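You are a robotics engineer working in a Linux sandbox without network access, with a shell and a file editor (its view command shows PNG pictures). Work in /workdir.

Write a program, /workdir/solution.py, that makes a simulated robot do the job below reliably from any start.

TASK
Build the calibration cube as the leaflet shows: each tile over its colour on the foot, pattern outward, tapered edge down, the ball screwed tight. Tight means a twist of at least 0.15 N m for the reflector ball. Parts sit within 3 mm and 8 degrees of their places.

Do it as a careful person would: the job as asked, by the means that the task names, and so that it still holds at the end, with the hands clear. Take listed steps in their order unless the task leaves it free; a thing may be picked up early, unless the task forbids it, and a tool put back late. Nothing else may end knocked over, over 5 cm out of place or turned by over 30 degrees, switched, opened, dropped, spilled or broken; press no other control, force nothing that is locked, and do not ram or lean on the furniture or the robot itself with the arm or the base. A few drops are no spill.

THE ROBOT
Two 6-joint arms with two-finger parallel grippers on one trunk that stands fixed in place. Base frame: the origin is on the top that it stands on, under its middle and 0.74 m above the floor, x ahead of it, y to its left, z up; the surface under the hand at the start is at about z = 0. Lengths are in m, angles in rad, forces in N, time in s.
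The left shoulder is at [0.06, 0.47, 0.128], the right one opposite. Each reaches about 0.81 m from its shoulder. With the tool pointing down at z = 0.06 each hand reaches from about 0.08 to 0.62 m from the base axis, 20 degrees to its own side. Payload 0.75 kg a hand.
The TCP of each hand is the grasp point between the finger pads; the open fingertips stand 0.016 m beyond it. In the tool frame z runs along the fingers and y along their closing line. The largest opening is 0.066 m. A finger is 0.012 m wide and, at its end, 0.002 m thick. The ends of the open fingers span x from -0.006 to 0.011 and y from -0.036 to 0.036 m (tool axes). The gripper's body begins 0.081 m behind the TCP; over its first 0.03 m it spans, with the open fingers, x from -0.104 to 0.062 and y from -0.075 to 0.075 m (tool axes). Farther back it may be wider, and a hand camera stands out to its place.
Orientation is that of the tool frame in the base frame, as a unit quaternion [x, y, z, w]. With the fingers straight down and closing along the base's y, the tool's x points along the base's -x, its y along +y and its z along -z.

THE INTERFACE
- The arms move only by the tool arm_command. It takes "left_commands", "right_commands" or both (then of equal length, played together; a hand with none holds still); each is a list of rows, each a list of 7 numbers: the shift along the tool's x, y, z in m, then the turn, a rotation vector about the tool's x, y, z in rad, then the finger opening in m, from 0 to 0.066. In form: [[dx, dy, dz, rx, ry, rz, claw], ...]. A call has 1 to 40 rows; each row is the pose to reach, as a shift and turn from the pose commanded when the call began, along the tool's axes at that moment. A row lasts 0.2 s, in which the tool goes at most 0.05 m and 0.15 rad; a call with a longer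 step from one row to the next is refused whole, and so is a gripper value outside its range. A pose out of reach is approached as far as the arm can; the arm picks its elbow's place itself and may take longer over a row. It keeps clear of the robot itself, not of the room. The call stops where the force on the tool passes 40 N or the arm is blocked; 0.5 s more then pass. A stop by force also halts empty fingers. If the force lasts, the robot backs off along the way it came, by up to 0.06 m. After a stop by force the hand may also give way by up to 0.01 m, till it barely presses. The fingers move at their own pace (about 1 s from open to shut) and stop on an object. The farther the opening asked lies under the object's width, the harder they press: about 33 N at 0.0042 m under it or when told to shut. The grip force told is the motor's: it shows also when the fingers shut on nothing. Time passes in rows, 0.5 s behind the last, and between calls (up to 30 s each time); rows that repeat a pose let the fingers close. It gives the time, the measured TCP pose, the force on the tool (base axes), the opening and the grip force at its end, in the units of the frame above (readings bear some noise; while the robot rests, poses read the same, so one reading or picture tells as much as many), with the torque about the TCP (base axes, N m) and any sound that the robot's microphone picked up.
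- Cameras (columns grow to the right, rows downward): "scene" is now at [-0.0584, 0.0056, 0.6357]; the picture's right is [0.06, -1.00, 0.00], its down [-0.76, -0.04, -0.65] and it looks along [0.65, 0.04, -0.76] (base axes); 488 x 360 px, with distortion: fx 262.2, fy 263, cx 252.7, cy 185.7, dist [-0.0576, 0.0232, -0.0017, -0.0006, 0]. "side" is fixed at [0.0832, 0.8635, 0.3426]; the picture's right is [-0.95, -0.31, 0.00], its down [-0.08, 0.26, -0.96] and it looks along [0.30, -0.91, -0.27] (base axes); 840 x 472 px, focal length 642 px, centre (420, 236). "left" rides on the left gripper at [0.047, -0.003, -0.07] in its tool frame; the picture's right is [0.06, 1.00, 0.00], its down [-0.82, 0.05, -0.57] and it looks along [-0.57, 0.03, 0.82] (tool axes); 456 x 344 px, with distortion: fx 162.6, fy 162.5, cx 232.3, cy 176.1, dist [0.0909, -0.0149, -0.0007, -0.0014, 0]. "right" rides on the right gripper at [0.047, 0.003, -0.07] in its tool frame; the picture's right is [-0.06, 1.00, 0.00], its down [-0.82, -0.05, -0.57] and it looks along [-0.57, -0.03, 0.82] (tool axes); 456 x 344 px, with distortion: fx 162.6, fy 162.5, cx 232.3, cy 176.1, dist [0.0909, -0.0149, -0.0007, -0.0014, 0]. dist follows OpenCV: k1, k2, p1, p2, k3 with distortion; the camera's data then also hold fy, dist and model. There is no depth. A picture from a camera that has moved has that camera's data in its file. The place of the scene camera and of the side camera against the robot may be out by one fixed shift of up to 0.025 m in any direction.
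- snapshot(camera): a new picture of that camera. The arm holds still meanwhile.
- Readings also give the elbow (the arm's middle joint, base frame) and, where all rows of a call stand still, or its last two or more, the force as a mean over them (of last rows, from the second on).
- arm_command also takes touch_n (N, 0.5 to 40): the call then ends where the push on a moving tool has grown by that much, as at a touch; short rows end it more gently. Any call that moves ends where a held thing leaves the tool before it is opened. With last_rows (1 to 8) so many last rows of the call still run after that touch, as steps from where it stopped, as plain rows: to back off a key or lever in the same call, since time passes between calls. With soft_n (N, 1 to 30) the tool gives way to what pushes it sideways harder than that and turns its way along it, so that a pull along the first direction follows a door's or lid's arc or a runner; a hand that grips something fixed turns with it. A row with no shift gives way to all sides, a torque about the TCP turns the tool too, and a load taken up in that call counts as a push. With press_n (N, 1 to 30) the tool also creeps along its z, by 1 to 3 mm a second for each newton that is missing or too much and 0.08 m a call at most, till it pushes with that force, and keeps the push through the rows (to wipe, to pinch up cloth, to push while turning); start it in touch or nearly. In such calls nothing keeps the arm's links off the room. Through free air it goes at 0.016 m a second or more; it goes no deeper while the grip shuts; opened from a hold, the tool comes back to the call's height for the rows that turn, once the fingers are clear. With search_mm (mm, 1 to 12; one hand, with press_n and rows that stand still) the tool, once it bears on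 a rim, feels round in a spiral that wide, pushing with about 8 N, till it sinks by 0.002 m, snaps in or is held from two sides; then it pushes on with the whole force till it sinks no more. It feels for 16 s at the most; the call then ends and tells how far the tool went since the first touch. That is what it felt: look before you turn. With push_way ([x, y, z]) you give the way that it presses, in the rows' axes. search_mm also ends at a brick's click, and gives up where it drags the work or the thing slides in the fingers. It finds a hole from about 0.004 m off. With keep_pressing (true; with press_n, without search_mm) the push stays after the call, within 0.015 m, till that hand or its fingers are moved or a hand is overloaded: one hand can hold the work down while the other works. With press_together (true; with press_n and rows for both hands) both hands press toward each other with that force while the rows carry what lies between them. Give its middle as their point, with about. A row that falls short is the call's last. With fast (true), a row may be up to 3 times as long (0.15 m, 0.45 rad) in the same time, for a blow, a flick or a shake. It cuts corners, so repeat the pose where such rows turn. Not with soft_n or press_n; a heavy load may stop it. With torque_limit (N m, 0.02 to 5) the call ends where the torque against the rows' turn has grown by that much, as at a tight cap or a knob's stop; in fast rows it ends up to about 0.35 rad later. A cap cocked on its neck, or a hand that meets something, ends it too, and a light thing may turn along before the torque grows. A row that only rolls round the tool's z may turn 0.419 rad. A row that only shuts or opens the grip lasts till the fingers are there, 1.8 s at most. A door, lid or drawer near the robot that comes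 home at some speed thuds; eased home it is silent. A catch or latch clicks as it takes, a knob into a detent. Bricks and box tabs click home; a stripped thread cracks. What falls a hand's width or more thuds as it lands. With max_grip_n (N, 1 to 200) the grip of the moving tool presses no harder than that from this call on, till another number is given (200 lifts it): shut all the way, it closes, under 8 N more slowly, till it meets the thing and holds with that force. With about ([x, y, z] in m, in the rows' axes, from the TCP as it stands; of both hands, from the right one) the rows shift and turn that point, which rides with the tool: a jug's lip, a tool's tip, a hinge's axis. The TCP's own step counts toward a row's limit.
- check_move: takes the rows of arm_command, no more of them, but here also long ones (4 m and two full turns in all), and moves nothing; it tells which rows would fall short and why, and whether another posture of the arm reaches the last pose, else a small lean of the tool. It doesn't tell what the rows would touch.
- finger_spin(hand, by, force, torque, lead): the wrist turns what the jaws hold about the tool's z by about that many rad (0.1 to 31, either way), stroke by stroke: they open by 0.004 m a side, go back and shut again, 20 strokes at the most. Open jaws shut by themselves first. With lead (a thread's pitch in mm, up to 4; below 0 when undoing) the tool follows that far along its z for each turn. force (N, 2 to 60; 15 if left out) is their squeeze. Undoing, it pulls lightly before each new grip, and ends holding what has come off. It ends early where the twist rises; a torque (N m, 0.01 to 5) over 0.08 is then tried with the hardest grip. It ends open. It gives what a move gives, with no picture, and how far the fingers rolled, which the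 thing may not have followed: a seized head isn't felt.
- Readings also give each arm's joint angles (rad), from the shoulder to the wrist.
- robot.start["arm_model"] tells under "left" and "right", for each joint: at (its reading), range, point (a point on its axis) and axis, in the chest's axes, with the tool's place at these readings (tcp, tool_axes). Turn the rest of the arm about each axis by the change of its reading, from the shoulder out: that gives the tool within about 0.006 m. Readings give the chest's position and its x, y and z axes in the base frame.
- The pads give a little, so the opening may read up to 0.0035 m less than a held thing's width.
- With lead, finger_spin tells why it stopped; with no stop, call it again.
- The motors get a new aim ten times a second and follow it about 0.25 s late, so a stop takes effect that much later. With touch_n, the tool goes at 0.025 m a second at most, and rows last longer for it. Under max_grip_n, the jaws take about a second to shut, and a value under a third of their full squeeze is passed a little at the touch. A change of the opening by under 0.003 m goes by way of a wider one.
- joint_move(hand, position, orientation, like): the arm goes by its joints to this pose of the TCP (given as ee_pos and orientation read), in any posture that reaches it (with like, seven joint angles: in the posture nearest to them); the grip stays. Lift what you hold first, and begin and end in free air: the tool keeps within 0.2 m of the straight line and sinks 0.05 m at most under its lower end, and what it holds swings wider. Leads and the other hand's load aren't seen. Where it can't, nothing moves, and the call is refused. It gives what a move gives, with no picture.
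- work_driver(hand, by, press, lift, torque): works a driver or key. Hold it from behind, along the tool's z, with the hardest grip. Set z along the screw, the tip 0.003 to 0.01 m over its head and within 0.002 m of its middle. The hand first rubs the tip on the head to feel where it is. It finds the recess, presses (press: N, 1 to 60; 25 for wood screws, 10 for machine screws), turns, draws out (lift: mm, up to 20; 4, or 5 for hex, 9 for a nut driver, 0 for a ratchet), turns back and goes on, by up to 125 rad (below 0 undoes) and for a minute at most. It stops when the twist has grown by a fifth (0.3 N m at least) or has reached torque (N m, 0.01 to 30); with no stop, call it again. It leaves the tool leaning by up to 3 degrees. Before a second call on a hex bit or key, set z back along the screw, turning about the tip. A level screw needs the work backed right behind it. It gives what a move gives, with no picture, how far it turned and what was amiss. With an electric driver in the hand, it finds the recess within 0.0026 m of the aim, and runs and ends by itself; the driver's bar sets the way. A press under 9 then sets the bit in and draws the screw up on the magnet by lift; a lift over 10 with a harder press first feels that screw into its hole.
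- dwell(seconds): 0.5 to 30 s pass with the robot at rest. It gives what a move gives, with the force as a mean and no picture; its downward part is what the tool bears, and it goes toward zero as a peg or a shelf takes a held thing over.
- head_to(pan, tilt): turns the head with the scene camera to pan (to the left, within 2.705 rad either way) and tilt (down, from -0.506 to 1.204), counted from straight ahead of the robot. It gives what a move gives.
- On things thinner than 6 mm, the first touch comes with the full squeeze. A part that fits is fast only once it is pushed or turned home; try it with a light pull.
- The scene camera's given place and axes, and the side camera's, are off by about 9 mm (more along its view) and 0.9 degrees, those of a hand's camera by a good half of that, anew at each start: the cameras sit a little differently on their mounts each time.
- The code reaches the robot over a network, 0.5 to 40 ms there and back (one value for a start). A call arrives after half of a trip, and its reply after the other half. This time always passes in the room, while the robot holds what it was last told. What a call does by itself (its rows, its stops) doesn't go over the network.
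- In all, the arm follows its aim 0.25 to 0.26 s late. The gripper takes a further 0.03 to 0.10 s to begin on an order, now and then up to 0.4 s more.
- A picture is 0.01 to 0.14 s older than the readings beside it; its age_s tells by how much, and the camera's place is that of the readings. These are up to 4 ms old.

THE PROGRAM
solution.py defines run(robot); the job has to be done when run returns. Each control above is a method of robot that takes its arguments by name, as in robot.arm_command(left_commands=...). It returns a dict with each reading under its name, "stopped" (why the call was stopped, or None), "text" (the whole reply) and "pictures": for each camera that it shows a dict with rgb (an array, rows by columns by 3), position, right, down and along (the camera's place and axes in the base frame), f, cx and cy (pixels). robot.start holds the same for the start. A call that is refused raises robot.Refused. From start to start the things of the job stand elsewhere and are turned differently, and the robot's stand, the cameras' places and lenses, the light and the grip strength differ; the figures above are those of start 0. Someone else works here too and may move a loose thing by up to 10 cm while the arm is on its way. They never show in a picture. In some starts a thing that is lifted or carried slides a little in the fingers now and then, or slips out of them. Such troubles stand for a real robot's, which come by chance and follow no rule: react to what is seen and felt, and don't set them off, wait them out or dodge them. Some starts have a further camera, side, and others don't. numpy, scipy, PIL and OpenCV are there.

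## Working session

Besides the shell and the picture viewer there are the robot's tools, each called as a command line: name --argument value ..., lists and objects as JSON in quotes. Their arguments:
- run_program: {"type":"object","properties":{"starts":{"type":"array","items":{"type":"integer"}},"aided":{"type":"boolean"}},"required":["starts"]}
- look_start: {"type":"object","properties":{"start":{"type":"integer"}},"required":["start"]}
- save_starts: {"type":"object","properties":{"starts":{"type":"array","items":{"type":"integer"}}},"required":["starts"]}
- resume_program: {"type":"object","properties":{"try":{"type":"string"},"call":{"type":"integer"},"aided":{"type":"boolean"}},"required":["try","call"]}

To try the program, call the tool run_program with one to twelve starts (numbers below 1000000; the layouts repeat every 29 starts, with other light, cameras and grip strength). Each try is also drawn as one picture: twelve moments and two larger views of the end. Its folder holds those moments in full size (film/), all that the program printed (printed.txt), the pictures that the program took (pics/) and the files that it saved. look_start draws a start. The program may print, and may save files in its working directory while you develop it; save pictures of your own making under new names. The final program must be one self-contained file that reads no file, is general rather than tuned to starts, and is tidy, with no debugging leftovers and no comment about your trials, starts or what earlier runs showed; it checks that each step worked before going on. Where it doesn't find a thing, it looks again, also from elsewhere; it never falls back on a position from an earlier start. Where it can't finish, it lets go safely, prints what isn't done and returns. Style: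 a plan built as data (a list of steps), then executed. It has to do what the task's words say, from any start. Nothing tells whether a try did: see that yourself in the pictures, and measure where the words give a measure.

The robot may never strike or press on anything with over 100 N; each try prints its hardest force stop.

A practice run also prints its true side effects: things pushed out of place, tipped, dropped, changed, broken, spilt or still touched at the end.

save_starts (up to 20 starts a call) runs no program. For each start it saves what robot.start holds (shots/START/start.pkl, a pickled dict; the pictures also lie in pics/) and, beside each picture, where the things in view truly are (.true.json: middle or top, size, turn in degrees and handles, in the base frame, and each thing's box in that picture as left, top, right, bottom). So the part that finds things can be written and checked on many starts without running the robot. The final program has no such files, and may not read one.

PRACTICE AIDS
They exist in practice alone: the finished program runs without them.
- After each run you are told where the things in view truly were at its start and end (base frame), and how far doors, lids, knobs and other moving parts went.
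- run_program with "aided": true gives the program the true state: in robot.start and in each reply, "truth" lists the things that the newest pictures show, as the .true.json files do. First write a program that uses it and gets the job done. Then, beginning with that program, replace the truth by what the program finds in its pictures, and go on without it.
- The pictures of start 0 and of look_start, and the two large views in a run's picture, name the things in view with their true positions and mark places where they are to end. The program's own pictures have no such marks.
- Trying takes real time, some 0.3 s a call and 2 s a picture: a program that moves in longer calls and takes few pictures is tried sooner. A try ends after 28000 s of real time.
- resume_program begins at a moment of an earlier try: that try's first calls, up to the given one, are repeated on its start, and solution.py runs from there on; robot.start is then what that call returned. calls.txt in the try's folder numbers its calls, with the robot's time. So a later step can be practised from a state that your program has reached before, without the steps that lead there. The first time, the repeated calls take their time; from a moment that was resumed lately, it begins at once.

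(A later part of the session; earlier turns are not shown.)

```bash
cd /workdir && ls src dev runs && wc -l src/*.py dev/*.py && cat src/10_geometry.py src/20_edges.py
```

```text
dev:
base.py
dbg.py
e_fric.py
e_fric2.py
e_ins.py
e_kin.py
e_park.py
e_spin.py
e_survey.py
e_survey2.py
fingers.py
fric.py
fric2.py
fric3.py
kin0.py
layouts.py
m_key.py
m_kin.py
m_kin2.py
m_tile.py
mk.sh
plot.py
rect.py
sheet.py
t1.py
t_paint.py
vis.py

runs:
002_start1
004_start0
005_start0
005_start4
006_start4
006_start5
006_start7
007_start0
008_start1
009_start1
009_start2
009_start3
010_start2
011_start3
012_start3
012_start4
012_start6
013_start3
013_start4
013_start6
014_start2
015_start2
016_start2
017_start2
018_start0
018_start14
018_start16
018_start18
018_start20
018_start23
018_start24
018_start25
018_start26
018_start5
018_start6
018_start8

src:
10_geometry.py
20_edges.py
25_search.py
30_models.py
40_arm.py
   68 src/10_geometry.py
  184 src/20_edges.py
   17 src/25_search.py
   76 src/30_models.py
  177 src/40_arm.py
   39 dev/base.py
   31 dev/dbg.py
   17 dev/e_fric.py
   21 dev/e_fric2.py
   98 dev/e_ins.py
   12 dev/e_kin.py
    8 dev/e_park.py
  109 dev/e_spin.py
   31 dev/e_survey.py
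   33 dev/e_survey2.py
   62 dev/fingers.py
   15 dev/fric.py
   15 dev/fric2.py
    5 dev/fric3.py
   22 dev/kin0.py
   14 dev/layouts.py
   21 dev/m_key.py
   17 dev/m_kin.py
   15 dev/m_kin2.py
   12 dev/m_tile.py
   15 dev/plot.py
   17 dev/rect.py
   14 dev/sheet.py
   17 dev/t1.py
   10 dev/t_paint.py
   22 dev/vis.py
 1214 total
from dataclasses import dataclass, field

import cv2
import numpy as np
from scipy.spatial import ConvexHull
from scipy.spatial.transform import Rotation

MM = 0.001
DEG = np.pi / 180


# ---------------------------------------------------------------- poses (4 x 4 matrices)

def pose(place=(0, 0, 0), axes=np.eye(3)):
    T = np.eye(4)
    T[:3, :3], T[:3, 3] = axes, place
    return T


def step(v):
    """The pose of a shift and a rotation vector."""
    return pose(v[:3], cv2.Rodrigues(np.array(v[3:6], float))[0])


def as_step(T):
    return np.r_[T[:3, 3], Rotation.from_matrix(T[:3, :3]).as_rotvec()]


def shift(x=0.0, y=0.0, z=0.0):
    return pose((x, y, z))


def turn(x=0.0, y=0.0, z=0.0):
    return step((0, 0, 0, x, y, z))


def inv(T):
    return pose(-T[:3, :3].T @ T[:3, 3], T[:3, :3].T)


def carry(T, points):
    return np.asarray(points) @ T[:3, :3].T + T[:3, 3]


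def gap(start, end):
    """The shift and the turn, both in the base's axes, from one pose to another."""
    return np.r_[end[:3, 3] - start[:3, 3], cv2.Rodrigues(end[:3, :3] @ start[:3, :3].T)[0].ravel()]


def yaw_of(T):
    return np.arctan2(T[1, 0] - T[0, 1], T[0, 0] + T[1, 1])


def tilt_of(T):
    return np.arccos(np.clip(T[2, 2], -1, 1))


def wrap(angle, period=2 * np.pi):
    return (angle + period / 2) % period - period / 2


def spread(place, angle):
    """Standard deviations of a step, from mm and degrees (one number or three of each)."""
    return np.r_[np.ones(3) * place * MM, np.ones(3) * angle * DEG]


def norm(v):
    return float(np.linalg.norm(v))


# ---------------------------------------------------------------- pictures and model fitting

PAINT = {"wood": (200, 170, 118), "white": (195, 197, 197), "black": (45, 45, 47),
         "red": (185, 55, 52), "green": (45, 140, 72), "blue": (45, 85, 175),
         "yellow": (205, 168, 35), "holder": (170, 125, 85), "ball": (150, 160, 175)}


class Picture:
    """A camera's picture, freed of lens distortion and enlarged twice."""

    def __init__(self, data):
        raw = np.asarray(data["rgb"], np.float32)
        lens = np.array([[data["f"], 0, data["cx"]], [0, data.get("fy", data["f"]), data["cy"]], [0, 0, 1]])
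        self.f, self.centre = 2 * data["f"], np.array([2 * data["cx"] + 0.5, 2 * data["cy"] + 0.5])
        ideal = np.array([[self.f, 0, self.centre[0]], [0, self.f, self.centre[1]], [0, 0, 1]])
        height, width = raw.shape[:2]
        u, v = cv2.initUndistortRectifyMap(lens, np.array(data.get("dist", np.zeros(5)), float), None, ideal,
                                           (2 * width, 2 * height), cv2.CV_32FC1)
        self.rgb = cv2.remap(raw, u, v, cv2.INTER_CUBIC, borderMode=cv2.BORDER_REPLICATE).clip(0, 255)
        self.valid = (u > 1) & (u < width - 2) & (v > 1) & (v < height - 2)
        axes = np.array([data["right"], data["down"], data["along"]], float).T
        self.stated = pose(data["position"], Rotation.from_matrix(axes).as_matrix())

    def project(self, points):
        return self.centre + self.f * points[..., :2] / np.maximum(points[..., 2:], 1e-3)

    def rays(self, pixels):
        flat = (np.asarray(pixels, float) - self.centre) / self.f
        return np.concatenate([flat, np.ones_like(flat[..., :1])], -1)

    def shows(self, pixels):
        u, v = np.round(pixels).astype(int).T
        height, width = self.valid.shape
        return (u >= 0) & (u < width) & (v >= 0) & (v < height) & self.valid[v.clip(0, height - 1), u.clip(0, width - 1)]

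    def sample(self, pixels):
        pixels = np.asarray(pixels, np.float32)
        return cv2.remap(self.rgb, pixels[..., 0], pixels[..., 1], cv2.INTER_LINEAR, borderMode=cv2.BORDER_REPLICATE)


class Solid:
    """A convex piece of a model. Without a paint it only hides what lies behind it."""

    def __init__(self, corners, paint=None, traced=True):
        self.corners, self.paint, self.traced = np.array(corners, float), paint, traced and paint is not None
        planes = ConvexHull(self.corners).equations
        self.planes = planes[np.unique(planes.round(6), axis=0, return_index=True)[1]]
        self.middle = self.corners.mean(0)
        self.radius = np.linalg.norm(self.corners - self.middle, axis=1).max()

    def moved(self, T):
        return Solid(carry(T, self.corners), self.paint, self.traced)


def cast(scene, rays):
    """Depth and colour of the first solid along each ray; a scene lists (model, pose in the camera)."""
    depth = np.full(len(rays), np.inf)
    colour = np.tile(np.array(PAINT["wood"], float), (len(rays), 1))
    length = np.linalg.norm(rays, axis=1)
    for model, T in scene:
        eye, ways = inv(T)[:3, 3], rays @ T[:3, :3]
        for solid in model:
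            to = solid.middle - eye
            near = np.flatnonzero(to @ to - (ways @ to / length) ** 2 < solid.radius ** 2)
            if not len(near):
                continue
            slope = ways[near] @ solid.planes[:, :3].T
            at = -(solid.planes[:, :3] @ eye + solid.planes[:, 3]) / np.where(slope == 0, 1e-12, slope)
            enter, leave = np.where(slope < 0, at, 0).max(1), np.where(slope >= 0, at, np.inf).min(1)
            hit = (enter < leave) & (enter < depth[near])
            depth[near[hit]] = enter[hit]
            colour[near[hit]] = PAINT.get(solid.paint, np.nan)
    return depth, colour


def outline(picture, model, T, spacing):
    """Points along the outlines of a model's solids, with their outward normals in the picture."""
    points, normals, colours = [np.zeros((0, 3))], [np.zeros((0, 2))], [np.zeros((0, 3))]
    for solid in model:
        seen = carry(T, solid.corners)
        if not solid.traced or seen[:, 2].min() < 5 * MM:
            continue
        pixels = picture.project(seen)
        ring = cv2.convexHull(pixels.astype(np.float32), returnPoints=False).ravel()
        for a, b in zip(ring, np.roll(ring, -1)):
            side = pixels[b] - pixels[a]
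            length = np.hypot(*side)
            if length < 1.5:
                continue
            count = min(max(int(length / spacing), 1), 200)
            share = (np.arange(count)[:, None] + 0.5) / count
            share = share * seen[a, 2] / (share * seen[a, 2] + (1 - share) * seen[b, 2])
            points.append(solid.corners[a] + share * (solid.corners[b] - solid.corners[a]))
            normals.append(np.tile([side[1] / length, -side[0] / length], (count, 1)))
            colours.append(np.tile(PAINT[solid.paint], (count, 1)))
    return np.vstack(points), np.vstack(normals), np.vstack(colours)


def trace(picture, scene, index, reach, spacing=4.0):
    """Looks for the visible edges of one model of a scene, up to `reach` pixels from where they should be.

    Gives the model's points, the normals, each edge's place along its normal, and whether it was found.
    """
    model, T = scene[index]
    points, normals, own = outline(picture, model, T, spacing)
    seen = carry(T, points)
    pixels = picture.project(seen)
    keep = picture.shows(pixels - 4 * normals) & picture.shows(pixels + 4 * normals)
    points, normals, own, seen, pixels = (a[keep] for a in (points, normals, own, seen, pixels))
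    if not len(points):
        return points, normals, np.zeros(0), np.zeros(0, bool)
    along = normals[:, ::-1] * [1, -1]
    probes = [pixels + a * normals + b * along for a, b in ((-0.3, 0), (-3, 0), (0.6, 0), (3.5, 0), (2, 2.5), (2, -2.5))]
    depth, colour = cast(scene, picture.rays(np.vstack(probes)))
    depth, colour = depth.reshape(6, -1), colour.reshape(6, -1, 3)
    contrast = colour[2] - own
    keep = ((colour[:2] == own).all((0, 2)) & (colour[3:] == colour[2]).all((0, 2))
            & (depth[2] > seen[:, 2] - 1.5 * MM) & (np.linalg.norm(contrast, axis=1) > 50))
    points, normals, pixels, along, contrast = (a[keep] for a in (points, normals, pixels, along, contrast))
    if not len(points):
        return points, normals, np.zeros(0), np.zeros(0, bool)
    offsets = np.arange(-reach - 3, reach + 4)
    line = pixels[:, None] + offsets[:, None] * normals[:, None]
    profile = sum(picture.sample(line + b * along[:, None]) for b in (-1.5, 0, 1.5)) / 3
    size = np.linalg.norm(contrast, axis=1)
    profile = np.einsum("ijk,ik->ij", profile, contrast / size[:, None])
    rise = profile[:, 4:] + profile[:, 3:-1] - profile[:, 1:-3] - profile[:, :-4]
    offsets, rows = offsets[2:-2], np.arange(len(points))
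    peaks = (rise[:, 1:-1] >= rise[:, :-2]) & (rise[:, 1:-1] > rise[:, 2:])
    merit = peaks * np.minimum(rise[:, 1:-1], size[:, None]) / (1 + (offsets[1:-1] / reach) ** 2)
    best = merit.argmax(1) + 1
    before, top, after = rise[rows, best - 1], rise[rows, best], rise[rows, best + 1]
    found = peaks[rows, best - 1] & (top > 0.16 * size)
    fine = offsets[best] + 0.5 * (after - before) / np.maximum(2 * top - before - after, 1e-6)
    return points, normals, np.einsum("ij,ij->i", pixels, normals) + np.where(found, fine, 0), found


@dataclass
class Fit:
    """The parameters that fit best, and for each fitted model how many of its edge points agree."""
    x: np.ndarray
    error: np.ndarray
    agreeing: list = field(default_factory=list)
    expected: list = field(default_factory=list)
    rms: float = 0.0

    def share(self, k=0):
        return self.agreeing[k] / max(self.expected[k], 1)

    def good(self, k=0, share=0.7, points=25):
        return self.share(k) >= share and self.agreeing[k] >= points


def fit(views, prior, reaches=(14, 7, 3), start=None):
    """Fits parameters x, of standard deviations `prior` about zero, so that models lie on their edges.

    views(x) lists (picture, scene, number of leading models of that scene that are fitted).
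    """
    x = np.zeros(len(prior)) if start is None else np.array(start, float)
    prior = np.r_[prior, 0.3]
    x = np.r_[x, 0.0]                   # the last parameter is the blur's spread of bright over dark, in pixels
    for reach in reaches:
        edges = [(v, k, *trace(picture, scene, k, reach, 4.0 if reach < 10 else 6.0))
                 for v, (picture, scene, count) in enumerate(views(x[:-1])) for k in range(count)]
        found = np.concatenate([edge[5] for edge in edges])

        def misses(x):
            shown = views(x[:-1])
            return np.concatenate([np.einsum("ij,ij->i", shown[v][0].project(carry(shown[v][1][k][1], points)), normals) - at
                                   for v, k, points, normals, at, _ in edges]) + x[-1]

        slopes = np.array([misses(x + d) - misses(x) for d in np.diag(prior * 1e-3)]).T * 1e3
        for scale in np.geomspace(max(reach * 0.7, 1.2), max(reach * 0.2, 0.7), 6):
            miss = misses(x)
            weight = found / (1 + (miss / scale) ** 2) ** 2 / scale ** 2
            certainty = slopes.T @ (slopes * weight[:, None]) + np.eye(len(x))
            x = x - prior * np.linalg.solve(certainty, slopes.T @ (weight * miss) + x / prior)
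    miss = misses(x)
    agree = found & (np.abs(miss) < 1.3)
    parts = np.split(agree, np.cumsum([len(edge[5]) for edge in edges])[:-1])
    return Fit(x[:-1], (prior * np.sqrt(np.diag(np.linalg.inv(certainty))))[:-1], [int(p.sum()) for p in parts],
               [len(p) for p in parts], float(np.sqrt(np.mean(miss[agree] ** 2))) if agree.any() else 0.0)
```

```bash
cd /workdir && cat src/00* src/25_search.py src/30_models.py src/40_arm.py; cat dev/mk.sh dev/dbg.py
```

```text
# ---------------------------------------------------------------- searching a whole picture

def paints_of(picture):
    """For each paint, the pixels that have it; light and colour cast are judged from the table's wood."""
    rgb = picture.rgb + 6
    red, green, blue = rgb.transpose(2, 0, 1)
    wooden = picture.valid & (red > 70) & (green < red) & (green > 0.7 * red) & (blue < 0.85 * green) & (blue > 0.45 * green)
    if wooden.any():
        rgb = rgb * (np.array(PAINT["wood"]) / np.median(rgb[wooden], axis=0)).astype(np.float32)
    mix = np.array([[1, -1, 0], [0, -1, 1], [0.17, 0.17, 0.17]], np.float32).T
    tones = np.log(rgb) @ mix
    samples = [*PAINT.items(), ("wood", (130, 110, 78)), ("black", (20, 20, 21)), ("black", (62, 58, 54))]
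    distances = [((tones - np.log(np.array(colour, np.float32) + 6) @ mix) ** 2).sum(2) for _, colour in samples]
    nearest = np.array([list(PAINT).index(name) for name, _ in samples])[np.argmin(distances, axis=0)]
    return {name: nearest == k for k, name in enumerate(PAINT)}


# ---------------------------------------------------------------- the parts (sizes in mm)

def box(x, y, z, paint=None, traced=True):
    return Solid(np.array([(a, b, c) for a in x for b in y for c in z]) * MM, paint, traced)


def cylinder(radius, z, paint=None, sides=24, traced=True):
    around = np.arange(sides) * 2 * np.pi / sides
    return Solid(np.array([(radius * np.cos(a), radius * np.sin(a), c) for a in around for c in z]) * MM, paint, traced)


def four_times(solids):
    return [solid.moved(turn(z=k * np.pi / 2)) for k in range(4) for solid in solids]


COLOURS = ("blue", "yellow", "red", "green")        # anticlockwise round the foot, from its x axis


def foot_model():
    top, ink = 14, (14, 14.02)
    model = [box((-65, 65), (-65, 65), (top - 0.02, top), "white", traced=False),
             box((-64.9, 64.9), (-64.9, 64.9), (0, top - 0.1)), cylinder(20, (top, 19)), cylinder(14, (19, 60)),
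             box((-8, 8), (-8, 8), (60, 69)), cylinder(3.3, (69, 139), sides=8)]
    for k, colour in enumerate(COLOURS):
        model.append(box((39, 59.8), (-26, 26), ink, colour).moved(turn(z=k * np.pi / 2)))
    for x in (-46.8, 46.8):
        for y in (-46.8, 46.8):
            model += [box((x, x + side), (y, y + side), ink, "black") for side in (-13, 13)]
    return model


def frame_model():
    posts = [((22.1, 29.3), (22.1, 29.3)), ((27.3, 29.3), (18.6, 22.1)), ((18.6, 22.1), (27.3, 29.3)),
             ((20.7, 22.7), (18.6, 22.1)), ((18.6, 22.1), (20.7, 22.7))]
    return four_times([box(x, y, (6, 56), "black") for x, y in posts] + [box((8.4, 29.3), (-29.3, 29.3), (0, 6), "black")])


def lid_model():
    return [box((-29.3, 29.3), (-29.3, 29.3), (4, 9), "black"), box((-19.7, 19.7), (-19.7, 19.7), (0, 4), "black"),
            cylinder(11, (9, 19), "black")]


def ball_model():
    k = np.arange(200) + 0.5
    up, around = 1 - k / 100, k * np.pi * (3 - np.sqrt(5))
    globe = np.c_[np.sqrt(1 - up ** 2) * np.cos(around), np.sqrt(1 - up ** 2) * np.sin(around), up]
    nut = np.vstack([cylinder(10.9, (0.4, 11)).corners, cylinder(5, (0, 14)).corners])
    return [Solid((globe * 12.6 + [0, 0, 25.5]) * MM, "ball"), Solid(nut, "black")]


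def tile_model(colour):
    """A tile standing on its tapered edge, with its pattern toward +x."""
    body = np.vstack([box((-2, 2), (-21.5, 21.5), (2.3, 50)).corners, box((-0.8, 0.8), (-20.4, 20.4), (0, 1)).corners])
    return [Solid(body, colour), box((2, 2.02), (-18.1, 18.1), (3.4, 39.6), "white"),
            box((2.02, 2.04), (-14.8, 14.8), (6.7, 36.3), "black"), box((2.04, 2.06), (-10.5, 10.5), (11, 32))]


def finger_model(opening):
    """The ends of the two fingers in the tool frame, with the rest of them as mere cover."""
    ends = np.array([(8.92, -0.1, 16), (-0.89, -0.1, 16), (8.92, 1.68, 16), (-0.89, 1.68, 16)])
    roots = np.array([(15.1, 2.9, -14), (-11.68, 2.9, -14), (15.1, 14.45, -14), (-11.68, 14.45, -14)])
    far = ends + 2.2 * (roots - ends)
    model = []
    for side in (-1, 1):
        def placed(points):
            return (np.array(points) * MM + [0, opening / 2, 0]) * [1, side, 1]
        model += [Solid(placed([*ends, *roots]), "black"), Solid(placed([*roots + [0, 0, 0.1], *far])),
                  Solid(placed([(x, y, z) for x, z in ((17, -30), (34, -45), (2, -45), (27, -58)) for y in (6, 30)]))]
    return model


FOOT, FRAME, LID, BALL = foot_model(), frame_model(), lid_model(), ball_model()
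HOLDER = [box((side * 2.3, side * 22), (-135, 135), (0, 18), "holder", traced=False) for side in (-1, 1)]
TILES = {colour: tile_model(colour) for colour in COLOURS}


# ---------------------------------------------------------------- the arms

DOWN = turn(y=np.pi)                    # fingers straight down, camera on the robot's side
WIDE = 0.066
PAD = shift(0.004, 0, 0.014)            # where the fingertips pinch, in the tool frame
MOUNT = {"left": step(np.r_[np.array([48, -2.7, -70]) * MM, np.array([-28.08, -26.46, 83.6]) * DEG]),
         "right": step(np.r_[np.array([48, 2.7, -70]) * MM, np.array([-26.88, -28.55, 90.18]) * DEG])}
DEAD_BAND = np.array([3.5, 14, -8, 3, 3, 3]) * 1e-3       # of each joint, from its friction (rad)
SHAKE = np.array([2, 1.3, 1.3, 2, 2, 2]), np.full(6, 0.8)   # a glide's first and last shake, in dead bands
JOINTS = [0, 1, 3, 4, 5, 6]


class Trouble(Exception):
    """A step did not work."""


class Arm:
    """One arm with its gripper and camera. It learns from its pictures how far its readings are out."""

    def __init__(self, robot, side):
        self.robot, self.side = robot, side
        model = robot.start["arm_model"][side]
        chest = pose(robot.start["chest position"], np.array(robot.start["chest axes"]).T)
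        self.zero, self.limits = np.array(model["at"])[JOINTS], np.array(model["range"])[JOINTS]
        self.points = carry(chest, model["point"])[JOINTS]
        self.axes = np.array(model["axis"])[JOINTS] @ chest[:3, :3].T
        self.axes /= np.linalg.norm(self.axes, axis=1)[:, None]
        self.home = chest @ pose(model["tcp"], Rotation.from_matrix(np.array(model["tool_axes"]).T).as_matrix())
        self.shoulder = self.points[1]
        self.mount = MOUNT[side]
        self.bias = np.zeros(9)         # an offset of each joint, then a shift of the whole arm
        self.doubt = np.diag(np.r_[np.array([0.7, 0.7, 0.7, 2.5, 2.5, 3]) * DEG, np.array([8, 8, 4]) * MM] ** 2)
        self.opening, self.held = WIDE, None
        self.note(robot.start)
        self.aim, self.slack = self.joints, 6.0

    def forward(self, joints):
        """The tool's pose as the motors read it, and its Jacobian."""
        T, points, axes = np.eye(4), [], []
        for point, axis, angle in zip(self.points, self.axes, joints - self.zero):
            points.append(T[:3, :3] @ point + T[:3, 3])
            axes.append(T[:3, :3] @ axis)
            spin = cv2.Rodrigues(axis * angle)[0]
            T = T @ pose(point - spin @ point, spin)
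        T = T @ self.home
        return T, np.vstack([np.cross(axes, T[:3, 3] - points).T, np.transpose(axes)])

    def tool_at(self, joints):
        return shift(*self.bias[6:]) @ self.forward(joints + self.bias[:6])[0]

    @property
    def tool(self):
        return self.tool_at(self.joints)

    @property
    def camera(self):
        return self.tool @ self.mount

    def learn(self, tool):
        """Takes in a sighting of the tool's true pose (a Kalman filter)."""
        self.doubt = self.doubt + np.diag(np.r_[np.full(6, 0.03 * DEG), np.full(3, 0.4 * MM)] ** 2)
        slopes = np.c_[self.forward(self.joints + self.bias[:6])[1], np.eye(6)[:, :3]]
        gain = self.doubt @ slopes.T @ np.linalg.inv(slopes @ self.doubt @ slopes.T + np.diag(spread(0.25, 0.12) ** 2))
        self.bias = self.bias + gain @ gap(self.tool, tool)
        self.doubt = self.doubt - gain @ slopes @ self.doubt

    def solve(self, read, joints):
        """Joint angles near the given ones at which the motors read this pose, or None."""
        for _ in range(25):
            T, jacobian = self.forward(joints)
            miss = gap(T, read)
            if norm(miss) < 1e-6:
                return joints
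            change = np.linalg.solve(jacobian.T @ jacobian + 1e-6 * np.eye(6), jacobian.T @ miss)
            joints = joints + change / max(1, 2 * np.abs(change).max())
        return None

    def posture(self, tool, near=None):
        """Elbow-up joint angles that truly give this tool pose, or None."""
        tool = shift(*-self.bias[6:]) @ tool
        wrist = carry(tool, (0, 0, -0.2)) - self.shoulder
        if not 0.15 < norm(wrist) < 0.608:
            return None
        if near is None:
            was = carry(self.home, (0, 0, -0.2)) - self.shoulder
            swing = wrap(np.arctan2(wrist[1], wrist[0]) - np.arctan2(was[1], was[0])) * np.sign(self.axes[0, 2])
            seed = np.array([self.zero[0] + swing, 0.2, 1.4, 0, 1.5, 0])
            seed[5] = as_step(inv(self.forward(seed)[0]) @ tool)[3:] @ self.home[:3, :3].T @ self.axes[5]
        joints = self.solve(tool, seed if near is None else near + self.bias[:6])
        if joints is None:
            return None
        joints = joints - self.bias[:6]
        if near is None:
            joints[5] = wrap(joints[5])
        inside = (joints > self.limits[:, 0] + 0.02) & (joints < self.limits[:, 1] - 0.02)
        return joints if inside.all() and abs(joints[3]) < 1.9 and joints[4] > 0.15 else None

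    def line(self, joints, target):
        """Postures along a straight line of the tool, or None."""
        start = self.tool_at(joints)
        way = gap(start, target)
        count = int(max(norm(way[:3]) / 0.02, norm(way[3:]) / 0.2)) + 1
        path = []
        for part in np.outer(np.arange(1, count + 1) / count, way):
            joints = self.posture(pose(start[:3, 3] + part[:3], turn(*part[3:])[:3, :3] @ start[:3, :3]), joints)
            if joints is None:
                return None
            path.append(joints)
        return path

    def note(self, reply):
        side = self.side
        read = pose(reply[side + "_ee_pos"], Rotation.from_quat(reply[side + "_orientation"]).as_matrix())
        joints = np.array(reply[side + "_joint angles"])[JOINTS]
        solved = self.solve(read, joints)
        self.joints = joints if solved is None else solved
        self.width, self.reply = reply[side + "_width"], reply

    def send(self, path, **options):
        """Runs the aim through these postures, one a row; tells why it stopped, if it did."""
        for first in range(0, len(path), 40):
            part, origin = path[first:first + 40], inv(self.forward(self.aim)[0])
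            rows = [[*map(float, as_step(origin @ self.forward(joints)[0])), self.opening] for joints in part]
            self.note(self.robot.arm_command(**{self.side + "_commands": rows}, **options))
            if self.reply["stopped"]:
                self.aim, self.slack = self.joints, 6.0
                return self.reply["stopped"]
            self.slack = min(self.slack + 0.05 + (np.abs(part[-1] - self.aim).max() / 0.15) ** 2, 6.0)
            self.aim = part[-1]
        return None

    def follow(self, postures, pace=0.03, **options):
        """Moves through the postures, by at most `pace` a row."""
        path = []
        for start, end in zip([self.aim, *postures], postures):
            speed = self.forward((start + end) / 2)[1] @ (end - start)
            count = int(max(norm(speed[:3]) / pace, norm(speed[3:]) / 0.11, np.abs(end - start).max() / 0.11)) + 1
            path += list(np.linspace(start, end, count + 1)[1:])
        return self.send(path, **options)

    def way_to(self, target):
        path = self.line(self.aim, target)
        if path is None:
            raise Trouble(f"the {self.side} arm cannot reach {target[:3, 3].round(3)}")
        return path

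    def go(self, target, **options):
        """Moves the tool along a straight line."""
        return self.follow(self.way_to(target), **options)

    def glide(self, target, free=True):
        """Moves a short way precisely: a fading shake of the aim keeps the joints from sticking.

        In free air, what is left between the aim and the joints is sag, and the aim is corrected for it.
        """
        postures = np.array([self.aim, *self.way_to(target)])
        count = max(12, 5 * len(postures) - 5)
        shares = np.r_[np.arange(1, count + 1) / count, np.ones(4)] * (len(postures) - 1)
        path = np.transpose([np.interp(shares, range(len(postures)), joint) for joint in postures.T])
        path += np.linspace(*SHAKE, len(path)) * DEAD_BAND * (-1) ** np.arange(len(path))[::-1, None]
        stopped = self.send([*path, postures[-1]])
        if free and not stopped:
            self.slack = self.slack / (self.slack + 1)
            self.aim = self.aim + self.slack * (self.joints - self.aim)
        return stopped

    def grip(self, opening, **options):
        self.opening = float(np.clip(opening, 0, WIDE))
        self.send([self.aim], **options)

    def look(self):
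        return Picture(self.robot.snapshot(camera=self.side)["pictures"][self.side])

    def fingers(self):
        return finger_model(self.width), inv(self.mount)
#!/bin/bash
# build solution.py from src + debug helpers + an experiment
cd /workdir; cat src/[1-9]*.py dev/dbg.py "$@" > solution.py; python3 -m py_compile solution.py

import pickle as _pk, time as _time
np.set_printoptions(precision=2, suppress=True, linewidth=190)
_N=[0]; _LAST={}
def mmdeg(v): return np.r_[v[:3]*1000,np.degrees(v[3:6])]
def pp(T): return mmdeg(as_step(T))
def keep(robot,cam,name,**extra):
    r=robot.snapshot(camera=cam); p=r['pictures'][cam]
    n=f"s{_N[0]:03d}_{name}_{cam}"; _N[0]+=1
    cv2.imwrite(n+'.png',np.asarray(p['rgb'])[...,::-1]); _pk.dump(dict(pic=dict(p),truth=r.get('truth'),**extra),open(n+'.pkl','wb'))
    _LAST['truth']={t['name']:t for t in r.get('truth') or []}; _LAST['name']=n
    return Picture(p)
def _look(arm):
    return keep(arm.robot,arm.side,arm.held.name.split()[0] if arm.held else 'look',tool=arm.tool,width=arm.width,mount=arm.mount,hold=arm.held and arm.held.hold)
Arm.look=_look
def true_pose(t): return shift(*t['centre'][:2],t['foot_top_z'][0])@turn(z=t['yaw']*DEG)
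def overlay(pic,scene,count,tag=''):
    im=(255*(pic.rgb[...,::-1]/255)**0.7).astype(np.uint8)
    for k in range(count):
        P,n,at,ok=trace(pic,scene,k,3)
        uv=pic.project(carry(scene[k][1],P)); m=np.abs((uv*n).sum(1)-at)
        for p,o,e in zip(uv,ok,m):
            cv2.circle(im,tuple(int(round(c*16)) for c in p),14,(0,255,0) if o and e<1.3 else (0,0,255) if not o else (255,0,255),-1,cv2.LINE_AA,4)
    cv2.imwrite('o'+_LAST.get('name','s')[1:]+tag+'.jpg',im,[1,92])
_fit=fit
def fit(views,prior,*a,**k):
    t=_time.process_time(); r=_fit(views,prior,*a,**k); overlay(*views(r.x)[-1])
    print('   fit',_LAST.get('name'),[f'{a}/{b}' for a,b in zip(r.agreeing,r.expected)],*[mmdeg(r.x[i:i+6]) for i in range(0,len(r.x)-5,6)],f'{_time.process_time()-t:.1f}s')
    return r
def truth_of(*names):
    return '; '.join(f"{n}: {t['centre']} yaw {t['yaw']} tilt {t['tilt']} z {t['foot_top_z']}" for n,t in _LAST['truth'].items() if any(k in n for k in names))cat: 'src/00*': No such file or directory
```

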